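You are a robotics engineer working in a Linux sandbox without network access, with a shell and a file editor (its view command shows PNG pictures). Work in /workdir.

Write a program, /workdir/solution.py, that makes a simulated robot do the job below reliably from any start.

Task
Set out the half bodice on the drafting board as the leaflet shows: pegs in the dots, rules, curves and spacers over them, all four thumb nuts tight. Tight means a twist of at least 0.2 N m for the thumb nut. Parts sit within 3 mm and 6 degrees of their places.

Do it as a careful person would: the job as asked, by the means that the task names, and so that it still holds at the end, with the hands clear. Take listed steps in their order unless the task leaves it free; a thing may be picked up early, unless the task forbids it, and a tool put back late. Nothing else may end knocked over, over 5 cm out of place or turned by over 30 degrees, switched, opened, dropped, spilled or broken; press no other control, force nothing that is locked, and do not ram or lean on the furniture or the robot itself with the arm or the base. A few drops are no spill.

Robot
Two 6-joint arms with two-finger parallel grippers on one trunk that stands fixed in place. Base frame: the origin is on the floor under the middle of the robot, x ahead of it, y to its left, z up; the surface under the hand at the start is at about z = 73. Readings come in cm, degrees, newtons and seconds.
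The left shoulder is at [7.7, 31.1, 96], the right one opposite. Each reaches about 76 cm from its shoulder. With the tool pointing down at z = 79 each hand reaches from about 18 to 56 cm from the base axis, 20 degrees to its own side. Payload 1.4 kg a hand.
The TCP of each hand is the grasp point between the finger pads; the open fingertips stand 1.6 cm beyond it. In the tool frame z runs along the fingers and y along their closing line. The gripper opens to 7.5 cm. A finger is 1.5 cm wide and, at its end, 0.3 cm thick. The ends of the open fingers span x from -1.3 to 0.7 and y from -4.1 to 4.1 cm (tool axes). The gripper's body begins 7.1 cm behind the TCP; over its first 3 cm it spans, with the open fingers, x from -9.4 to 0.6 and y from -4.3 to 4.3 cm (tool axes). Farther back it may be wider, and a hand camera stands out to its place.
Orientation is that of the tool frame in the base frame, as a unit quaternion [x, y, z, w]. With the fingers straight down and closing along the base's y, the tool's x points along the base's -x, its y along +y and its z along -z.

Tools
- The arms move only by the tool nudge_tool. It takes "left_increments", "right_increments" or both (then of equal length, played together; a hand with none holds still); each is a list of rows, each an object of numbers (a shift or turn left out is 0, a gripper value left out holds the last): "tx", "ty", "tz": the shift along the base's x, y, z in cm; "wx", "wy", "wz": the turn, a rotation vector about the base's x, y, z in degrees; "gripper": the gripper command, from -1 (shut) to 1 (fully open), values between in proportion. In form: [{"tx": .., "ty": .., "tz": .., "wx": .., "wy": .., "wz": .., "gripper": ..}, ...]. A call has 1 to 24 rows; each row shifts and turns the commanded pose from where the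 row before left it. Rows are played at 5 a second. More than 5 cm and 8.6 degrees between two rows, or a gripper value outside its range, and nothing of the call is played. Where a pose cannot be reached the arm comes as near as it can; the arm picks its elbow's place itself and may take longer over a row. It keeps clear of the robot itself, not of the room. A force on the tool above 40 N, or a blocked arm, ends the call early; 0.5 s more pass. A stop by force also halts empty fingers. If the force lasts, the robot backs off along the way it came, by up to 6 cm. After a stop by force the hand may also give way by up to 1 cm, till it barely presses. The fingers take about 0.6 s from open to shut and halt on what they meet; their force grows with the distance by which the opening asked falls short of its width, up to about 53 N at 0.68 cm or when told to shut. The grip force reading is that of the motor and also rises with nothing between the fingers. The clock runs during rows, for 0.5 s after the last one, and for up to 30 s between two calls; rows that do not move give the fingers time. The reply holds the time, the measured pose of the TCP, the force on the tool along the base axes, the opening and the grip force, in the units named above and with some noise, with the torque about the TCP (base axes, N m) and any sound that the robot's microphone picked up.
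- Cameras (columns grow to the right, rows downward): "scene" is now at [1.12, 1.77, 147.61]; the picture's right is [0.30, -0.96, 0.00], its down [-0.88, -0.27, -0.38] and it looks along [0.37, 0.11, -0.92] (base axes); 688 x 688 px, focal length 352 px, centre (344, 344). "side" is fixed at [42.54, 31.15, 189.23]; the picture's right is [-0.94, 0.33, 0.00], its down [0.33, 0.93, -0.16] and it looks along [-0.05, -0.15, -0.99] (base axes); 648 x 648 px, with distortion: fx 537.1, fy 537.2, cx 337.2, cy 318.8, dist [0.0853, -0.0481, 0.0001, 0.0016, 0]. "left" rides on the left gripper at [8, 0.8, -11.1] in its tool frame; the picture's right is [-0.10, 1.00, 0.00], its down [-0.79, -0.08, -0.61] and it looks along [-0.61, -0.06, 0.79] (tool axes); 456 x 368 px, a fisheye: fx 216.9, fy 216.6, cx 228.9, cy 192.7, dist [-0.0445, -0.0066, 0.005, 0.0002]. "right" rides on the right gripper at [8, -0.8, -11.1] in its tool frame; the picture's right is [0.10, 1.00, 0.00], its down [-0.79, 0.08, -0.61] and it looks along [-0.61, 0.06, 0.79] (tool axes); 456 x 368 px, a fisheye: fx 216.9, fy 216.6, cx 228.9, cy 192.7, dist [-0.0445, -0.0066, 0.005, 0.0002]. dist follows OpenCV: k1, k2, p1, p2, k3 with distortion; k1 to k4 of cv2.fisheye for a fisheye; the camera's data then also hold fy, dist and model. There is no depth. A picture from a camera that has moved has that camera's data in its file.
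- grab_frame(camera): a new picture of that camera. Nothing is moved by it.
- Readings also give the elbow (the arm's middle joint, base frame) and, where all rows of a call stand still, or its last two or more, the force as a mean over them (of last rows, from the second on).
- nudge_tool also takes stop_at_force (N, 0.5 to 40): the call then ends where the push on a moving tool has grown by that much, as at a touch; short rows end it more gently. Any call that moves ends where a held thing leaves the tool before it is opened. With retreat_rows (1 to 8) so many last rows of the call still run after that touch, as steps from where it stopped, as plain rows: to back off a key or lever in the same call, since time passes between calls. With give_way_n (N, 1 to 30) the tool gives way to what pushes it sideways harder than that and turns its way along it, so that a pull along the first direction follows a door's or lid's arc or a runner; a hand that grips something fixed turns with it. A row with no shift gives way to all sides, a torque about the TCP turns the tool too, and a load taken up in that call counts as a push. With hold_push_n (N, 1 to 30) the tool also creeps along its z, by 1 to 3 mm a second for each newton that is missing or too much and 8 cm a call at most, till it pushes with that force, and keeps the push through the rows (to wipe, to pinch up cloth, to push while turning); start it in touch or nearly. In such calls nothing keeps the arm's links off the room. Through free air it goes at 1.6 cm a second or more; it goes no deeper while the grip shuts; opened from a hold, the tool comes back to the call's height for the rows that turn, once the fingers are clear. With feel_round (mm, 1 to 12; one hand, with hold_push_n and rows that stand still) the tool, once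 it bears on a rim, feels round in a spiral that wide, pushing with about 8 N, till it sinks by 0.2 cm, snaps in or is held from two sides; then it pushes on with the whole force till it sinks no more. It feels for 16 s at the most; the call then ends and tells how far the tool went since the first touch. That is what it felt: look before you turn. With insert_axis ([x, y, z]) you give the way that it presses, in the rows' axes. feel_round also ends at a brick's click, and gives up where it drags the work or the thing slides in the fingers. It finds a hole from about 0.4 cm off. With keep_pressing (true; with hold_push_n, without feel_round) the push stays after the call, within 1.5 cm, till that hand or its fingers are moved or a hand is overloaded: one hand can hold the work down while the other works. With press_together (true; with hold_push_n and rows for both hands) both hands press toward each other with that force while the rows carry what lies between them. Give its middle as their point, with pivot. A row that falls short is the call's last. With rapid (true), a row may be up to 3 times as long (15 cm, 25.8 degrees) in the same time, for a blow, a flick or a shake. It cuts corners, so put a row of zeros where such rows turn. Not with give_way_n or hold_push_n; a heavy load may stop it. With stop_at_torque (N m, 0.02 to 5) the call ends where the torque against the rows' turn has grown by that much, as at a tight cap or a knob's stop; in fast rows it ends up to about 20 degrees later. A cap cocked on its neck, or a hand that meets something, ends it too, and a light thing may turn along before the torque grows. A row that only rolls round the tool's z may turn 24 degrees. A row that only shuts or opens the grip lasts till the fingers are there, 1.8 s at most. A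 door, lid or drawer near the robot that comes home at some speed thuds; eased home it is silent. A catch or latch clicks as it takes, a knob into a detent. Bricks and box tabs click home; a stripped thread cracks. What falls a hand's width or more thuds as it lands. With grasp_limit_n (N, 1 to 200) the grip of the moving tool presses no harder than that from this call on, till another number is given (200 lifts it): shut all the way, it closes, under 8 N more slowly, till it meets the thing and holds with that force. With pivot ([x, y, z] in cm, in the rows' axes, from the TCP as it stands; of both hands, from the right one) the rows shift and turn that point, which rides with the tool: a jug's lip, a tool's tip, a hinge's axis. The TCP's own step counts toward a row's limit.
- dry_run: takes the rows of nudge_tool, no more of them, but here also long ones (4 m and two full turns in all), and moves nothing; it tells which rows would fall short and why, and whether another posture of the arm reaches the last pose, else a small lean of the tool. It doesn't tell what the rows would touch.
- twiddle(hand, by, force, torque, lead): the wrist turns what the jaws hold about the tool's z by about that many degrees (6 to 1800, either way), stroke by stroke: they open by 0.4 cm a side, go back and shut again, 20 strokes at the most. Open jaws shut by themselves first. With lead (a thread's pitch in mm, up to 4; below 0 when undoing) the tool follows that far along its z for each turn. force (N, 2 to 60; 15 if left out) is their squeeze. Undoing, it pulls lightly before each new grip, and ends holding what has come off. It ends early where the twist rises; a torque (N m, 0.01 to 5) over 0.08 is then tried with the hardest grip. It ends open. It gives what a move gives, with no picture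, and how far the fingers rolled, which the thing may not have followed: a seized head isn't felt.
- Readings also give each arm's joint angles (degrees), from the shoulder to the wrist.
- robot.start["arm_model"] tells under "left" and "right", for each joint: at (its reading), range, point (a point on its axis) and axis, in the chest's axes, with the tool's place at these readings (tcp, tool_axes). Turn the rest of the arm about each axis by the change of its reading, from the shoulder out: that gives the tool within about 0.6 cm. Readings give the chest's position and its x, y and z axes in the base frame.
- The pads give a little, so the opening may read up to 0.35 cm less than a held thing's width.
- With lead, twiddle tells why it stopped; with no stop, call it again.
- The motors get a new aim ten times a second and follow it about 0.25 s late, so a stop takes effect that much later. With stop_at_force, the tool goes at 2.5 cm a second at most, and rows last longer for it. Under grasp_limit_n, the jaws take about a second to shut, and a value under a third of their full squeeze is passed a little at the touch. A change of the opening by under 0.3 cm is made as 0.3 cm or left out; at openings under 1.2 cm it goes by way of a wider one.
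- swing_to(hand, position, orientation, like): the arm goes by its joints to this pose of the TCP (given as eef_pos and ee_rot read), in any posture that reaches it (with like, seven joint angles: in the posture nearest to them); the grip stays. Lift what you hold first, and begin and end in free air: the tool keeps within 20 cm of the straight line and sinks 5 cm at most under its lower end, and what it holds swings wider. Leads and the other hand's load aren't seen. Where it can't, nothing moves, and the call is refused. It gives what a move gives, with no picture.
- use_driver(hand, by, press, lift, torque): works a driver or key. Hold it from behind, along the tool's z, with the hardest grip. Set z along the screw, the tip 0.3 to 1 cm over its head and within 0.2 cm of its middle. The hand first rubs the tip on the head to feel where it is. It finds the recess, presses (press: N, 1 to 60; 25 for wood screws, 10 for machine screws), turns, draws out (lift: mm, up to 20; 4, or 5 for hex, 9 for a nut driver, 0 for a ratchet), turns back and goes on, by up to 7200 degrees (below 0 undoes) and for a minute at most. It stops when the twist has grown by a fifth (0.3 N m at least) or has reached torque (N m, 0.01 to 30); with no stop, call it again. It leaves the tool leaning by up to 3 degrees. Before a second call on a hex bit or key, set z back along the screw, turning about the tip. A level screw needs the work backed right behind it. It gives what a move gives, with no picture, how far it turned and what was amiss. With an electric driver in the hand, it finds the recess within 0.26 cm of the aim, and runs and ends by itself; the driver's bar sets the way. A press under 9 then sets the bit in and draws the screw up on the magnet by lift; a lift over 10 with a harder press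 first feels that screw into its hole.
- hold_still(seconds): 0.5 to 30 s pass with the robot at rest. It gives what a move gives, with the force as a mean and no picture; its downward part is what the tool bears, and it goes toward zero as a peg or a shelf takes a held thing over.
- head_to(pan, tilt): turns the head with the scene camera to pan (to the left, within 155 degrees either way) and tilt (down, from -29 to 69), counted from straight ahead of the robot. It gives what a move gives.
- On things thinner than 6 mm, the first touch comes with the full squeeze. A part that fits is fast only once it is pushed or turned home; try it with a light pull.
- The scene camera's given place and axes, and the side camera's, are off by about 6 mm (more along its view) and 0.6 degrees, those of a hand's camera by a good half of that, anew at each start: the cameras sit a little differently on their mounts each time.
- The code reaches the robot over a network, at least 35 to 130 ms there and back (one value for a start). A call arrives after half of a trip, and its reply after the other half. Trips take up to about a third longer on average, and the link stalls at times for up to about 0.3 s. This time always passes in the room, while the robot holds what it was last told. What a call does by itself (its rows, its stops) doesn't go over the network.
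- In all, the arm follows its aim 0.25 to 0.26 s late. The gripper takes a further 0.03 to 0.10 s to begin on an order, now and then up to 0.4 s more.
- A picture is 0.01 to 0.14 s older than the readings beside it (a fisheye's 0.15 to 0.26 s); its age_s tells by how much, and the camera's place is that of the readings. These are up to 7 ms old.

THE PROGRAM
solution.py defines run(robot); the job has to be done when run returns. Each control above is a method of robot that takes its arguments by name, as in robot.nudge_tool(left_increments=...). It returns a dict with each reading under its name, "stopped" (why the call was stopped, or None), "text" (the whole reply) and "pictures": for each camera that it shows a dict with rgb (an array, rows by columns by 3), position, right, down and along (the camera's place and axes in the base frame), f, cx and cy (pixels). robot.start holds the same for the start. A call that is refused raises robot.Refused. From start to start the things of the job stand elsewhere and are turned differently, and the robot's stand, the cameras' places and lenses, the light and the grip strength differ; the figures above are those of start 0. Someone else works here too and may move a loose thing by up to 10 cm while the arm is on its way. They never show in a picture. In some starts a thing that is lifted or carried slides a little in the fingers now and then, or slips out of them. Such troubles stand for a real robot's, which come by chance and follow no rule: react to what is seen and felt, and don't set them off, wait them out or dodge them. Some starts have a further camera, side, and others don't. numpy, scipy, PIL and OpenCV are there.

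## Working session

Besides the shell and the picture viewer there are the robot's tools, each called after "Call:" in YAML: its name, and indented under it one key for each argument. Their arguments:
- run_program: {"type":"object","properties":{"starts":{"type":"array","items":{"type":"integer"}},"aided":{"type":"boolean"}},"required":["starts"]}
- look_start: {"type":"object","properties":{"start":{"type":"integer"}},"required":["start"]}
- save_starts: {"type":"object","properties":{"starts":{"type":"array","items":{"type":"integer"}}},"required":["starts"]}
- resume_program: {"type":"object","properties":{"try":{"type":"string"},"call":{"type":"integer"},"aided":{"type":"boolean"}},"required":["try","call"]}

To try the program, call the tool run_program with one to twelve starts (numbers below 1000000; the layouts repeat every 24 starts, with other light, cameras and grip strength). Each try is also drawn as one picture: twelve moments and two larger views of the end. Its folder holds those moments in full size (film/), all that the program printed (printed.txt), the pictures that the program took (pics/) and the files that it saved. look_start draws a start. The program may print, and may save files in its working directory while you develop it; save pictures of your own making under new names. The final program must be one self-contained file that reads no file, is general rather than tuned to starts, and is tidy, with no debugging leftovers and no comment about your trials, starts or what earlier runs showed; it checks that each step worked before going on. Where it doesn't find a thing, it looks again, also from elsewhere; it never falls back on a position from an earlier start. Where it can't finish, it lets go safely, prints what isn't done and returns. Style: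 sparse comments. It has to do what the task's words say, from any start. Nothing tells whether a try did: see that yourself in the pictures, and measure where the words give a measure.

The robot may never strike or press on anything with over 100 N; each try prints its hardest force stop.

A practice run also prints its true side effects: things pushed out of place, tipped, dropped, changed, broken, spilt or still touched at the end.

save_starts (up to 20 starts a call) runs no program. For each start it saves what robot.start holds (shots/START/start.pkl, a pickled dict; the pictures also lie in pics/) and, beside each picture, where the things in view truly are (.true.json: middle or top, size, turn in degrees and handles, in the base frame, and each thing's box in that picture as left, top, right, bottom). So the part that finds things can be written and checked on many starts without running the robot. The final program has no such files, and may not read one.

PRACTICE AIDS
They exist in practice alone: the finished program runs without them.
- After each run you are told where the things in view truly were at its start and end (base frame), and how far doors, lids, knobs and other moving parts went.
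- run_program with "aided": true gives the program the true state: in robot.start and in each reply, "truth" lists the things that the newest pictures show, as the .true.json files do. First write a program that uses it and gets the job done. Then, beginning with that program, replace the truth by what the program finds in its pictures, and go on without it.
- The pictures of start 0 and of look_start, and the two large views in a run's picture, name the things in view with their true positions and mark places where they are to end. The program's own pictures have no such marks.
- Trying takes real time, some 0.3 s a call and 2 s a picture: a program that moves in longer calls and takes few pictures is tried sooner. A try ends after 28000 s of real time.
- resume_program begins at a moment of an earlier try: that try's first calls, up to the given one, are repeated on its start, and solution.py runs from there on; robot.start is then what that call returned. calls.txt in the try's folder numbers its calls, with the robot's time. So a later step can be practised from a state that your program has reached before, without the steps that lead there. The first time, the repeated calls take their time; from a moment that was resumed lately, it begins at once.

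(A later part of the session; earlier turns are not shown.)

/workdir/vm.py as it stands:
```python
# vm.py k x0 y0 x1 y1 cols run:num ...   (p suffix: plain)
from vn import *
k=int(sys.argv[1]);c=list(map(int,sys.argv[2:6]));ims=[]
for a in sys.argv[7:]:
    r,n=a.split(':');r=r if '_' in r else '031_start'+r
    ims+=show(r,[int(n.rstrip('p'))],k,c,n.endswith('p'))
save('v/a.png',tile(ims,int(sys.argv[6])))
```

```bash
cd /workdir && for s in 30 38 47 46; do echo == $s; awk '/PLAN the green/{exit} {print}' runs/033_start$s/notes.txt | grep "PLAN\|grip\| dip \|MISSED\| held " | awk '/ held /{h=$5" "$7" "$9" "$11$12" "$13;next} / dip /{print "   ",h,"dip",$5;next} /MISSED/{next} {print $4,$7,$8,$9,$10,$11,$12,$13,$14,$15}' | cut -c1-100 | head -24; done
```

```text
== 30
PLAN at the neck point left seat 2.16 tilt 20.00
grip -0.28 off [ 0.22 -0.56 -1.78] width 0.68 
    #154 0.61 [0] [-0.09-0.26 0.01] dip 0.80
PLAN at the chest point left seat 2.53 tilt 20.00
grip -0.13 off [ 0.86 -0.4 -0.96] width 0.65 
    #204 0.74 [0] [-0.090. -0.04] dip 0.29
    #226 0.76 [0] [1.45 -0.03 dip 0.99
PLAN at the shoulder point left seat 3.18 tilt 20.00
grip -0.29 off [ 0.5 0.31 -2.16] width 0.65 
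    #259 0.61 [0] [0.29 -0.18 dip 0.15
    #273 0.61 [0] [0.19 0.07 dip 0.51
PLAN at the mid point left seat 2.67 tilt 20.00
grip -0.22 off [ 0.4 -0.63 -1.68] width 0.65 
    #305 0.74 [0] [-1.60.42 0.08] dip 0.16
    #312 0.66 [0] [-1.030.24 -0.02] dip 0.51
PLAN at the arm point left seat 2.61 tilt 20.00
grip -0.29 off [-0.35 0.19 -2.37] width 0.65  
    #342 0.63 [0] [-0.90.12 0.07] dip 0.19
    #352 0.61 [0] [-0.150.02 0.03] dip 0.14
    #377 0.71 [0] [0.17 0.2 dip 0.12
    #395 0.66 [0] [0.36 0.36 dip 0.59
== 38
PLAN at the neck point left seat 1.14 tilt 10.00
grip -0.24 off [ 0.95 -0.1 -2.42] width 0.66 
    #164 0.63 [0] [-1.570.23 0.13] dip 0.23
    #175 0.58 [0] [-0.750.14 0.05] dip 0.61
PLAN at the chest point left seat 1.45 tilt 10.00
grip -0.22 off [ 1.29 0.2 -0.96] width 0.67 
    #215 0.76 [0] [0. 0.07 dip 0.30
    #224 0.76 [0] [1.33 -0.09 dip 0.76
PLAN at the shoulder point left seat 1.36 tilt 0.00
grip -0.33 off [ 0.3 -0. -3.04] width 0.66 
    #255 0.66 [0] [-0.71-0.02 0.04] dip 0.24
    #268 0.71 [0] [-0.08-0.17 0.01] dip 0.59
PLAN at the mid point left seat 1.30 tilt 0.00
grip -0.27 off [-0.72 0.12 -2.62] width 0.66  
    #292 0.55 [0] [-1.670.3 0.02] dip 0.57
PLAN at the arm point left seat 1.11 tilt 10.00
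grip -0.37 off [-1.03 -0.09 -3.2 ] width 0.67 
    #336 0.58 [0] [-2.60.45 0.13] dip 0.21
    #350 0.68 [0] [-1.680.08 0.05] dip 0.14
    #367 0.63 [0] [-1.250.04 0.03] dip 0.11
    #380 0.63 [0] [-0.96-0.01 0.01] dip 0.09
    #394 0.66 [0] [-0.94-0.01 0.01] dip 0.09
    #408 0.55 [0] [-0.90.15 0.02] dip 0.08
    #420 0.50 [0] [-0.910.32 0.04] dip 0.49
== 47
PLAN at the neck point left seat 3.22 tilt 0.00
grip -0.30 off [ 0.99 -0.4 -1.92] width 0.65 
    #141 0.68 [0] [-1.0.19 0.02] dip 0.72
PLAN at the chest point left seat 5.42 tilt 35.00
grip -0.35 off [ 1.04 0.34 -2.91] width 0.68 
    #189 0.79 [0] [-0.10.08 -0.02] dip 0.30
    #232 0.74 [0] [1.87 0. dip 0.15
    #262 0.76 [0] [1.7 -0.17 dip 0.10
    #291 0.68 [0] [0.39 -0.06 dip 0.04
    #327 0.68 [0] [0.78 0.03 dip 0.09
    #348 0.74 [0] [1.13 0. dip 0.09
    #380 0.68 [0] [-0.230.09 0.03] dip 0.08
    #415 0.71 [0] [-0.280.11 0.07] dip 0.60
PLAN at the shoulder point left seat 4.99 tilt 10.00
grip -0.28 off [-0.24 -0.7 -2.57] width 0.68  
    #462 0.68 [0] [-0.70.38 0.02] dip 0.17
    #469 0.58 [0] [-0.40.22 0.02] dip 0.50
PLAN at the mid point left seat 7.98 tilt 20.00
grip -0.17 off [ 1.58 1.25 -0.97] width 0.68 
    #514 0.61 [0] [-0.440.58 0.01] dip 0.14
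    #523 0.76 [0] [-0.420.7 0.02] dip 0.30
PLAN at the arm point left seat 9.14 tilt 42.00
grip -0.29 off [ 3.07 0.58 -2.12] width 0.68 
    #568 0.89 [0] [0.42 -0.08 dip 0.13
== 46
PLAN at the neck point left seat 3.26 tilt 0.00
grip -0.15 off [-0.86 0.39 -1.62] width 0.66  
    #145 0.61 [0] [-0.070.71 0.03] dip 0.95
PLAN at the chest point left seat 5.37 tilt 35.00
grip -0.28 off [-0.77 0.26 -1.54] width 0.70  
    #175 0.42 [0] [1.3 -0.51 dip 0.31
    #186 0.39 [0] [-0.05-0.34 -0.05] dip 0.19
    #194 0.37 [0] [-0.1-0.16 -0.05] dip 0.18
    #221 0.55 [0] [-2.050.03 -0.03] dip 0.01
    #244 0.32 [0] [-0.53-0.04 0. dip 0.09
    #257 0.37 [0] [-0.4-0.16 0. dip 0.08
    #301 0.55 [0] [-0.490.08 -0.1 dip 0.03
    #310 0.50 [0] [-0.50.06 0.01] dip 0.10
PLAN at the chest point left seat 0.96 tilt 10.00
grip 0 off [ 0.21 -0.5 1.63] width 0.66 
    #346 0.76 [0] [-1.020.33 -0.04] dip 1.33
PLAN at the shoulder point left seat 3.74 tilt 0.00
grip -0.18 off [ 0.15 0.88 -1.99] width 0.66 
    #380 0.53 [0] [-0.660.59 0.05] dip 0.58
PLAN at the mid point left seat 4.55 tilt 10.00
grip -0.27 off [ 1.35 -0.83 -0. ] width 0.66
    #412 0.66 [0] [0.0.51 0.01] dip 0.36
PLAN at the arm point left seat 5.43 tilt 10.00
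grip -0.29 off [-0.27 -0.09 -1.73] width 0.67  
```

```bash
cd /workdir && python3 vm.py 6 180 120 280 240 3 033_start38:367 033_start38:367p 033_start30:352 033_start46:257 033_start47:348 033_start30:352p; grep "^c36[0-9] \|^c37[0-9] " runs/033_start38/notes.txt | cut -c1-260
```

```text
c367 t623 w745 held #367 peg 0.63 24 [0] moved [-1.25  0.04  0.03] [ 0.18 -0.16 -0.  ]
c367 t623 w745 board #367  0.99 199 moved [ 0.8  -0.67  0.9 ]
c367 t623 w745 aim step [-0.   -0.08  0.  ] miss 0.28 over 0.54
c370 t628 w752 dip 0.11 0.11 [-1.41  1.33] [-2.6, 2.3, 8.5]
c371 t628 w753 MISSED peg
c371 t628 w753 TRUTH peg [([27.4, 14.3, 77.5], 32.0, 7), ([46.9, 29.1, 76.0], 41.0, 0), ([28.0, 34.7, 76.0], 11.0, 0), ([27.7, 24.5, 76.0], 4.0, 0), ([46.5, 13.8, 76.0], 139.0, 0)]
c373 t629 w757 held #373 peg 0.50 19 [0] moved [-1.    0.06  0.01] [ 0.14 -0.09  0.  ]
c373 t629 w757 board #373  0.97 220 moved [ 0.53 -0.78  0.22]
c373 t629 w757 aim step [-5.62  0.32  0.  ] miss 29.66 over 3.09
c375 t632 w761 held #375 peg 0.58 22 [0] moved [-0.94  0.22  0.03] [ 0.23 -0.17 -0.  ]
c375 t632 w761 board #375  0.99 199 moved [ 0.9  -0.72  1.02]
c375 t632 w761 aim step [ 0.15  0.2  -0.  ] miss 0.97 over 0.36
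c378 t635 w766 held #378 peg 0.63 24 [0] moved [-0.96  0.13  0.02] [ 0.22 -0.17 -0.  ]
c378 t635 w766 board #378  0.99 195 moved [ 0.98 -1.65  0.88]
c378 t635 w766 aim step [-0.13  0.28 -0.  ] miss 1.16 over 0.34
```

View /workdir/v/a.png

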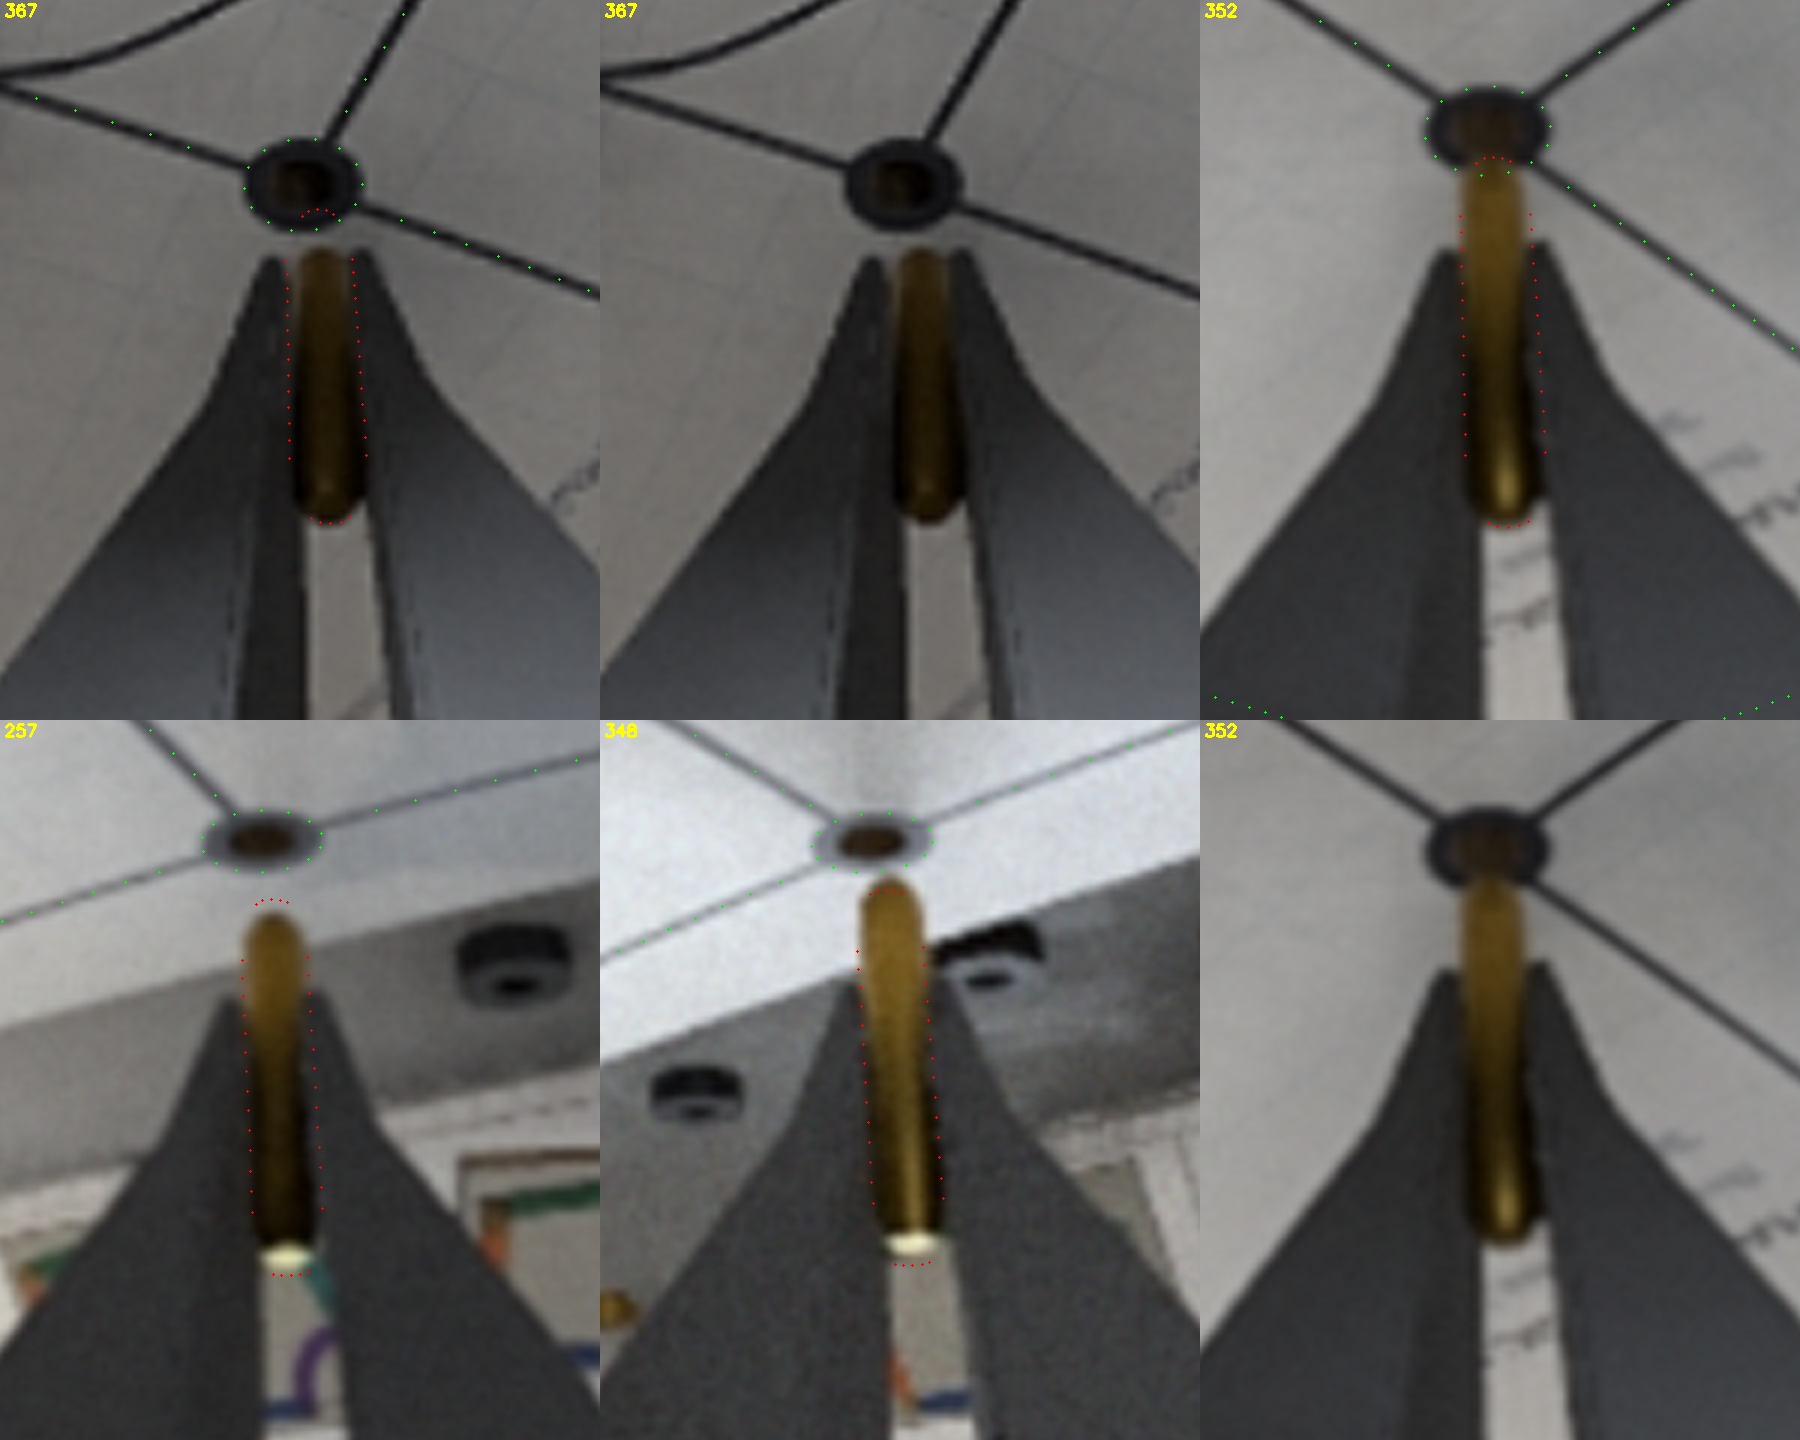

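```bash
cd /workdir && wc -l src/*.py main.py devnote.py && cat mk.sh && cat main.py devnote.py && cat src/a_geom.py src/b_kin.py src/c_parts.py
```

```text
  127 src/a_geom.py
   78 src/b_kin.py
  134 src/c_parts.py
  241 src/d_pic.py
  220 src/e_arm.py
  310 src/f_table.py
  183 src/g_plan.py
  170 src/h_stock.py
  320 src/i_hands.py
   68 src/j_job.py
   27 main.py
   51 devnote.py
 1929 total
#!/bin/sh
cat src/*.py "$@" > solution.py
SHORT_NUT=250;WALL=2100;TROUBLES=7
class Enough(Exception): pass
_ck=checkpoint;_note=note;NT=[0]
def note(tag,*a):
    _note(tag,*a);NT[0]+=tag=='TROUBLE'
def checkpoint(job):
    _ck(job)
    if not NT[1:] and (time.time()-W0>WALL or NT[0]>=TROUBLES): NT.append(1);raise Enough()
def elbow_test(j):
    arm=j.arms[0]
    j.travel(arm,from_polar(arm,(50,rad(50),92,0,rad(30),0)))
    for r in np.arange(54,70,1.0):
        T=from_polar(arm,(r,rad(50),92,0,rad(30),0));q=arm.solve(T)
        if deg(q[2])>62: continue
        ok=arm.line(T);note('elbow',r,ok,deg(q),deg(arm.q-q),deg(arm.bias))
        if deg(q[2])<33 or not ok: break
def run(robot):
    robot=Spy(robot)
    j=restore(Job,robot,BLOB) if 'BLOB' in globals() else Job(robot)
    try:
        if j.board is None: j.survey();checkpoint(j)
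        if not any(t.lifted for t in j.things): j.take_stock()
        for place in STEPS[sum(t.place is not None and (t.shape is not NUT or t.tight) for t in j.things):]: j.set_out(place)
        j.scene();note('DONE')
    except Exception: note('EXC',traceback.format_exc())
    import resource;note('cpu',time.process_time(),'MB',resource.getrusage(0).ru_maxrss/1024)
    NT.append(1);keep(j)
import pickle,time,traceback,base64,zlib
np.set_printoptions(precision=2,suppress=True,linewidth=220)
W0=time.time();TRUTHS={};NOTES=[];GRABS=[];OUT=open('notes.txt','w');CLOCK={'calls':0,'pics':0,'t':0,'truth':{}}
def note(tag,*a):
    a=list(a)
    if a and isinstance(a[0],Picture):
        p,thing,T=a[:3];NOTES.append((tag,p.number,p.place,cv2.imencode('.png',p.open)[1],thing and thing.name,None if T is None else T.copy()))
        a=['#%d'%p.number,thing.name if thing else '']+a[3:]
    print('c%d t%d w%d'%(CLOCK['calls'],CLOCK['t'],time.time()-W0),tag,*[('%.2f'%x if isinstance(x,(float,np.floating)) else x) for x in a],file=OUT,flush=True)
def truth_note(name):
    note('TRUTH',name,[(t['centre'],t['yaw'],t['tilt']) for t in CLOCK.get('last',[]) if name in t['name']])
class Spy:
    def __init__(s,r): s.r=r;s.start=r.start;s.Refused=r.Refused
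    def __getattr__(s,n):
        f=getattr(s.r,n)
        def g(**k):
            r=f(**k);CLOCK['calls']+=1;CLOCK['t']=r.get('time_s',CLOCK['t'])
            if n=='grab_frame':
                CLOCK['pics']=CLOCK['calls'];GRABS.append(CLOCK['calls'])
                t=r.get('truth');CLOCK['last']=(t['things'] if isinstance(t,dict) else t) or [];TRUTHS[CLOCK['calls']]=CLOCK['last']

            if r.get('stopped'):note('STOP',r['stopped'])
            for line in r.get('text','').split('\n'):
                if 'sound' in line.lower() or 'heard' in line.lower(): note('SOUND',line)
            if n=='twiddle': note('TW',[l for l in r['text'].split('\n') if not l.startswith(('left_','right_','chest','head'))])
            return r
        return g
_init=Picture.__init__
def _new(s,d): _init(s,d);s.number=CLOCK.get('pics',0)
Picture.__init__=_new
SHAPES={**{n:s for n,(s,_) in PARTS.items()},'peg':PEG,'nut':NUT,'spacer':SPACER}
CKS={}
def checkpoint(job):
    import copy
    def arm(a):
        d={k:v for k,v in a.__dict__.items() if k not in('robot','reply','load','send')}
        d['load']=a.load and (job.things.index(a.load[0]),a.load[1]);return d
    CKS[CLOCK['calls']]=copy.deepcopy(dict(arms=[arm(a) for a in job.arms],things=[{k:(v if k!='place' or v is None else STEPS.index(v)) for k,v in t.__dict__.items() if k!='shape'} for t in job.things],
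        job={k:(v if k!='letdowns' else [([n for n in SHAPES if SHAPES[n] is a][0],b) for a,b in v]) for k,v in job.__dict__.items() if k not in('robot','arms','things')}))
    note('CHECKPOINT')
def restore(cls,robot,blob):
    calls,d=pickle.loads(zlib.decompress(base64.b64decode(blob)));CLOCK['calls']=calls
    job=cls.__new__(cls);job.__dict__.update(d['job']);job.letdowns=[(SHAPES[a],b) for a,b in job.letdowns];job.robot=robot;job.things=[];job.arms=[]
    for t in d['things']:
        x=Thing(t['name'],SHAPES[t['name']]);x.__dict__.update(t);x.place=None if x.place is None else STEPS[x.place];job.things.append(x)
    for a in d['arms']:
        x=Arm.__new__(Arm);x.astray=False;x.__dict__.update(a);x.robot=robot;x.reply=robot.start
        x.load=a['load'] and (job.things[a['load'][0]],a['load'][1]);job.arms.append(x)
    return job
def keep(job):
    checkpoint(job);pickle.dump(CKS,open('cks.pkl','wb'));pickle.dump((GRABS,NOTES,TRUTHS),open('notes.pkl','wb'))
import cv2
import numpy as np
from scipy.optimize import least_squares
from scipy.spatial.transform import Rotation

rad, deg, norm, inv = np.radians, np.degrees, np.linalg.norm, np.linalg.inv
UP = np.array([0.0, 0.0, 1.0])


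class Trouble(Exception):
    """A step did not work out."""


# ---------------------------------------------------------------- geometry (cm, radians)

def rot(v):
    return Rotation.from_rotvec(v).as_matrix()


def rotvec(R):
    return Rotation.from_matrix(R).as_rotvec()


def about(axis, angle):
    """Rotation matrices about x, y or z (0, 1, 2) for an array of angles."""
    angle = np.asarray(angle, float)
    R = np.zeros(angle.shape + (3, 3))
    i, j = (axis + 1) % 3, (axis + 2) % 3
    R[..., axis, axis] = 1
    R[..., i, i] = R[..., j, j] = np.cos(angle)
    R[..., j, i] = np.sin(angle)
    R[..., i, j] = -np.sin(angle)
    return R


def pose(R=np.eye(3), p=(0, 0, 0)):
    T = np.zeros(np.broadcast_shapes(np.shape(R)[:-2], np.shape(p)[:-1]) + (4, 4))
    T[..., :3, :3], T[..., :3, 3], T[..., 3, 3] = R, p, 1
    return T


def vec(*parts):
    return np.stack(np.broadcast_arrays(*parts), -1).astype(float)


def flat(x, y, z, yaw):
    return pose(about(2, yaw), vec(x, y, z))


def shift(p):
    return pose(p=np.asarray(p, float))


def lift(z):
    return shift(vec(0, 0, z))


def apply(T, X):
    origin = T[:3, 3] if T.ndim == 2 else T[..., None, :3, 3]
    return np.asarray(X, float) @ np.swapaxes(T[..., :3, :3], -1, -2) + origin


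def move(R, v):
    return np.einsum("...ij,...j->...i", R, np.asarray(v, float))


def yaw_of(T):
    return np.arctan2(T[..., 1, 0], T[..., 0, 0])


def lean_of(T):
    return np.arccos(np.clip(T[2, 2], -1, 1))


def levelled(T, z):
    return flat(T[0, 3], T[1, 3], z, yaw_of(T))


def wrap(a):
    return (a + np.pi) % (2 * np.pi) - np.pi


def unit(v):
    return v / (norm(v, axis=-1, keepdims=True) + 1e-12)


def between(A, B, t):
    w = rotvec(B[:3, :3] @ A[:3, :3].T)
    return pose(rot(np.outer(t, w)) @ A[:3, :3], A[:3, 3] + np.outer(t, B[:3, 3] - A[:3, 3]))


def eased(n):
    t = np.arange(1, n + 1) / n
    return t * t * (3 - 2 * t)


def pointing(yaw, tilt=0.0):
    """Tool orientation with level jaws, the fingers leaning away from the camera by tilt."""
    return about(2, yaw) @ about(1, np.pi - np.asarray(tilt))


def resample(points, step):
    """Evenly spaced points along a polyline, and its direction at each."""
    points = np.asarray(points, float)
    s = np.r_[0, np.cumsum(norm(np.diff(points, axis=0), axis=1))]
    n = max(1, round(s[-1] / step))
    at = (np.arange(n) + 0.5) * s[-1] / n

    def point(t):
        return np.stack([np.interp(t, s, c) for c in points.T], -1)

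    return point(at), unit(point(at + 0.05) - point(at - 0.05))


def ring(centre, radius, n):
    a = (np.arange(n) + 0.5) * 2 * np.pi / n
    return centre + radius * vec(np.cos(a), np.sin(a), 0), vec(-np.sin(a), np.cos(a), 0)


def joined(pairs):
    return [np.concatenate(column) for column in zip(*pairs)]


def box(half_x, half_y):
    return vec(half_x * np.array([-1, 1, 1, -1, -1]), half_y * np.array([-1, -1, 1, 1, -1]), 0)


# ---------------------------------------------------------------- the robot's build
# Joints: heading, shoulder, elbow, wrist pitch, wrist roll, spin.

SHOULDER, UPPER, FORE, WRIST, HAND = np.array(
    [[2.0, 0, 0], [0, 0, 26.4], [-6.0, 0, 24.5], [0, 0, 7.4], [4.46, 0, 16.6]])
LOW, HIGH = rad([-125, -50, 32, -83, -65, -114]), rad([125, 108, 162, 85, 65, 114])
LEAST_BEND = rad(17)
STIFFNESS = np.array([8000, 8000, 8000, 1000, 1000, 1000])  # N cm/rad
BACKLASH = rad([0.175, 0.08, 0.03, 0.07, 0.09, 0.09])
FRICTION = rad([0.37, 1.1, 0.65, 0.6, 0.6, 0.55]) + BACKLASH
PLATE_X, PLATE_Y, PLATE_Z = 16.4, 41.5, (84.0, 86.2)
TIP_FRONT, TIP_BACK, TIP_Z = 0.65, -0.6, 1.6
# A finger's sections: z, the x of its back edge, its thickness.
FINGER = [(1.6, -0.6, 0.25), (1.0, -1.1, 0.33), (0.3, -1.8, 0.42), (-0.5, -2.5, 0.53), (-1.3, -3.3, 0.65),
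          (-2.5, -4.4, 1.1), (-4.2, -6.0, 1.7), (-7.0, -9.4, 2.5)]


def chain(q):
    """Joint axes, joint places and tool pose, from the foot of the arm."""
    R1 = about(2, q[..., 0])
    R2, R3, R4 = (R1 @ about(1, q[..., 1:k].sum(-1)) for k in (2, 3, 4))
    R5 = R4 @ about(0, q[..., 4])
    R6 = R5 @ about(2, q[..., 5])
    p2 = move(R1, SHOULDER)
    p3 = p2 + move(R2, UPPER)
    p4 = p3 + move(R3, FORE)
    p5 = p4 + move(R4, WRIST)
    axes = np.stack([R1[..., 2], R1[..., 1], R1[..., 1], R1[..., 1], R4[..., 0], R5[..., 2]], -2)
    return axes, np.stack([0 * p2, p2, p3, p4, p5, p5], -2), pose(R6, p5 + move(R6, HAND))


def jacobian(q, points):
    """How points given in the tool's frame move with each joint: points x 3 x 6."""
    axes, places, T = chain(q)
    return np.swapaxes(np.cross(axes, apply(T, points)[:, None] - places), 1, 2)


def unchain(T):
    R = T[..., :3, :3]
    w = T[..., :3, 3] - move(R, HAND)
    heading = np.arctan2(w[..., 1], w[..., 0])
    L = about(2, -heading) @ R
    roll = -np.arcsin(np.clip(L[..., 1, 2], -1, 1))
    pitch = np.arctan2(L[..., 0, 2], L[..., 2, 2]) % (2 * np.pi)
    spin = np.arctan2(L[..., 1, 0], L[..., 1, 1])
    x = np.hypot(w[..., 0], w[..., 1]) - SHOULDER[0] - WRIST[2] * np.sin(pitch)
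    z = w[..., 2] - WRIST[2] * np.cos(pitch)
    a, b = norm(UPPER), norm(FORE)
    bend = np.arccos(np.clip((x * x + z * z - a * a - b * b) / (2 * a * b), -1, np.cos(LEAST_BEND)))
    shoulder = np.arctan2(x, z) - np.arctan2(b * np.sin(bend), a + b * np.cos(bend))
    elbow = bend - np.arctan2(FORE[0], FORE[2])
    return np.stack([heading, shoulder, elbow, pitch - shoulder - elbow, roll, spin], -1)


def slack(q):
    """Degrees left to the nearest joint limit."""
    return deg(np.minimum(q - LOW, HIGH - q).min(-1))


def finger_points(opening, sections=FINGER, sides=(-1, 1)):
    return np.array([(x, side * (opening / 2 + y), z) for z, back, thick in sections for side in sides
                     for y in (0, thick) for x in np.linspace(TIP_FRONT, back, 3 if z > -1 else 5)])


def lowest_corner(T, opening):
    """The height of the lowest corner of the fingertips, for a tool pose."""
    return apply(T, finger_points(opening, FINGER[:1]))[..., 2].min(-1)


def grid(*axes):
    return np.stack(np.meshgrid(*axes, indexing="ij"), -1).reshape(-1, len(axes)).astype(float)


HOUSING = grid(np.linspace(-9.4, 0.6, 5), np.linspace(-4.3, 4.3, 4), (-7.1, -10))
CAMERA = grid((-1.5, 1.5), (-1.5, 1.5), (0, 3)) @ about(1, rad(142.3)).T + (8, 0, -11.1)
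BODY = np.vstack([HOUSING, CAMERA, grid((-8, -1), (-3.5, 3.5), (-16, -24)), vec((6, 3.5, 1), 0, (-13, -13.5, -14))])


# ---------------------------------------------------------------- the kit
# The pattern is drafted in inches: u from the nape to the waist, v from the centre line outward.

TABLE, TOP, THICK = 73.0, 75.2, 0.8
BOARD = box(23.5, 15.0)
RACK = box(10.0, 1.6)
RACK_TOP = 75.0
PEG_LENGTH, PEG_IN_RACK, PEG_DEPTH = 4.6, 73.5, 1.5
GOLD, WOOD = 72, 42
# How far each hue may stray downward and upward.
HUE_GAPS = {4: (45, 20), 31: (18, 14), WOOD: (25, 20), 52: (14, 16), GOLD: (24, 30), 76: (17, 35), 170: (50, 32),
            214: (32, 26), 251: (26, 32), 300: (32, 42)}


def spot(u, v):
    return vec((np.asarray(u) - 8) * 2.54, (4.75 - np.asarray(v)) * 2.54, 0)


DOTS = dict(neck=spot(3, 0), chest=spot(9, 0), shoulder=spot(1, 7.5), mid=spot(5, 7.5), arm=spot(9, 7.5))
STUDS = dict(nape=spot(0, 3.5), under=spot(9, 9.5), side=spot(16, 8.5), waist=spot(16, 0))
STUD_HEIGHT = dict(nape=3.6, under=3.6, side=2.8, waist=2.8)
PINS = {**DOTS, **STUDS}
QUARTER = np.linspace(0, np.pi / 2, 40)
NECKLINE = spot(3 * np.cos(QUARTER), 3.5 * np.sin(QUARTER))
ARMHOLE = spot(5 + 4 * np.sin(QUARTER), 9.5 - 2 * np.cos(QUARTER))


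def drawn_lines():
    strokes = [((0, 0), (16, 0)), ((0, 0), (0, 7.5)), ((0, 7.5), (5, 7.5)), ((7, 7.5), (9, 7.5)), ((9, 0), (9, 9)),
               ((9, 9.5), (16, 8.5)), ((16, 0), (16, 8.5)), ((0.25, 4.5), (1, 7.5))]
    X, D = joined([resample([spot(*a), spot(*b)], 0.5) for a, b in strokes])
    clear = norm(X[:, None] - list(PINS.values()), axis=2).min(1) > 1.1
    return X[clear], D[clear]


LINES = drawn_lines()
DOT_RIMS = joined([ring(dot, 0.75, 14) for dot in DOTS.values()])
BOARD_RIM = resample(BOARD, 0.8)


class Slab:
    """A flat part: a band of even width along a spine, with holes. Its origin is the middle of its underside."""

    def __init__(self, hue, spine, holes, width, corner, height=THICK, collar=0.0):
        self.hue, self.width, self.height, self.collar = hue, width, height, collar
        self.round = len(spine) == 1
        self.spine, ways = (np.array(spine), vec([1], 0, 0)) if self.round else resample(spine, 0.5)
        self.home = self.spine.mean(0)
        self.spine, self.holes = self.spine - self.home, np.array(holes) - self.home
        self.headings = np.arctan2(ways[:, 1], ways[:, 0])
        r, c = width / 2, width / 2 - corner
        arc = corner * vec(np.sin(QUARTER), -np.cos(QUARTER), 0) + (c, -c, 0)
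        cap = np.vstack([arc, arc[::-1] * (1, -1, 1)])
        side = r * np.cross(ways, UP)
        loop = np.vstack([self.spine + side, apply(flat(*self.holes[-1], self.headings[-1]), cap),
                          (self.spine - side)[::-1], apply(flat(*self.holes[0], self.headings[0] + np.pi), cap)])
        self.outline, self.ways = resample(np.vstack([loop, loop[:1]]), 0.2 if self.round else 0.35)
        straight = not self.round and np.ptp(self.headings) < 0.01
        self.reversible = straight and len(holes) > 1 and norm(self.holes + self.holes[::-1]) < 0.1
        self.lopsided = straight and not self.reversible
        self.core = np.vstack([self.spine, self.holes]) + UP * height / 2

    def silhouette(self, eye):
        """The outline as seen from eye: where a wall shows, its lower edge."""
        wall = np.sum((eye - self.outline) * np.cross(self.ways, UP), 1) > 0
        return self.outline + np.outer(np.where(wall, self.collar, self.height), UP), self.ways

    def wall_top(self, eye):
        wall = np.sum(unit((eye - self.outline) * (1, 1, 0)) * np.cross(self.ways, UP), 1) > 0.4
        return self.outline[wall] + UP * self.height, self.ways[wall]

    def hole_rims(self):
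        X, D = joined([ring(hole + UP * self.height, 0.46, 12) for hole in self.holes])
        return X, -D


class Peg:
    hue, width, height, round, lopsided = GOLD, 0.8, PEG_LENGTH, True, False
    core = vec(0, 0, np.linspace(0.2, 4.4, 9))
    outline = ring(0, 0.4, 8)[0]
    holes = np.zeros((1, 3))

    @staticmethod
    def silhouette(eye):
        near = unit(eye * (1, 1, 0))
        right = np.cross(UP, near)
        z = np.outer(np.linspace(0.7, 3.9, 14), UP)
        a = np.linspace(-0.9, 0.9, 5)[:, None]
        out, way = np.cos(a) * near + np.sin(a) * right, np.cos(a) * right - np.sin(a) * near
        return joined([(z + 0.4 * right, 0 * z + UP), (z - 0.4 * right, 0 * z - UP),
                       (PEG_LENGTH * UP - 0.25 * out, -way), (0.25 * out, way)])


def rule(hue, *pins):
    return Slab(hue, [PINS[pins[0]], PINS[pins[-1]]], [PINS[p] for p in pins], 2.6, 0.5), pins


def curve(hue, line, *pins):
    return Slab(hue, line, [PINS[p] for p in pins], 2.4, 1.2), pins


PARTS = dict(green=rule(170, "under", "side"), red=rule(31, "shoulder", "mid", "arm"),
             blue=rule(251, "neck", "chest", "waist"), orange=rule(52, "waist", "side"),
             yellow=rule(76, "chest", "arm", "under"), purple=curve(300, NECKLINE, "neck", "nape"),
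             pink=curve(4, ARMHOLE, "mid", "under"), teal=rule(214, "nape", "shoulder"))
PEG = Peg()
SPACER = Slab(None, [0 * UP], [0 * UP], 2.2, 1.1)
NUT = Slab(GOLD, [0 * UP], [0 * UP], 2.76, 1.38, 1.4, 0.5)


class Place:
    """Where something is to end, and the mouths where it meets its pins or its hole, in the board's frame."""

    def __init__(self, name, shape, pins, level):
        self.name, self.shape = name, shape
        self.pose = shift((PINS[pins[0]] if shape.round else shape.home) + level * UP)
        tops = [0 if shape is PEG else STUD_HEIGHT.get(pin, PEG_LENGTH - PEG_DEPTH) for pin in pins]
        self.studs = np.array([pin in STUDS for pin in pins])
        self.mouths = np.array([PINS[pin] for pin in pins]) + np.outer(tops, UP)


def layer(level, *names):
    return [Place(f"the {name} part", *PARTS[name], level * THICK) for name in names]


def on_pins(what, shape, **levels):
    return [Place(f"the {what} at the {pin} point", shape, [pin], level * THICK) for pin, level in levels.items()]


STEPS = (on_pins("peg", PEG, **dict.fromkeys(DOTS, -PEG_DEPTH / THICK)) + layer(0, "green", "red", "blue")
         + on_pins("spacer", SPACER, nape=0, shoulder=1, mid=1) + layer(1, "orange", "yellow", "purple")
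         + layer(2, "pink", "teal") + on_pins("thumb nut", NUT, waist=2, side=2, nape=3, under=3))
```

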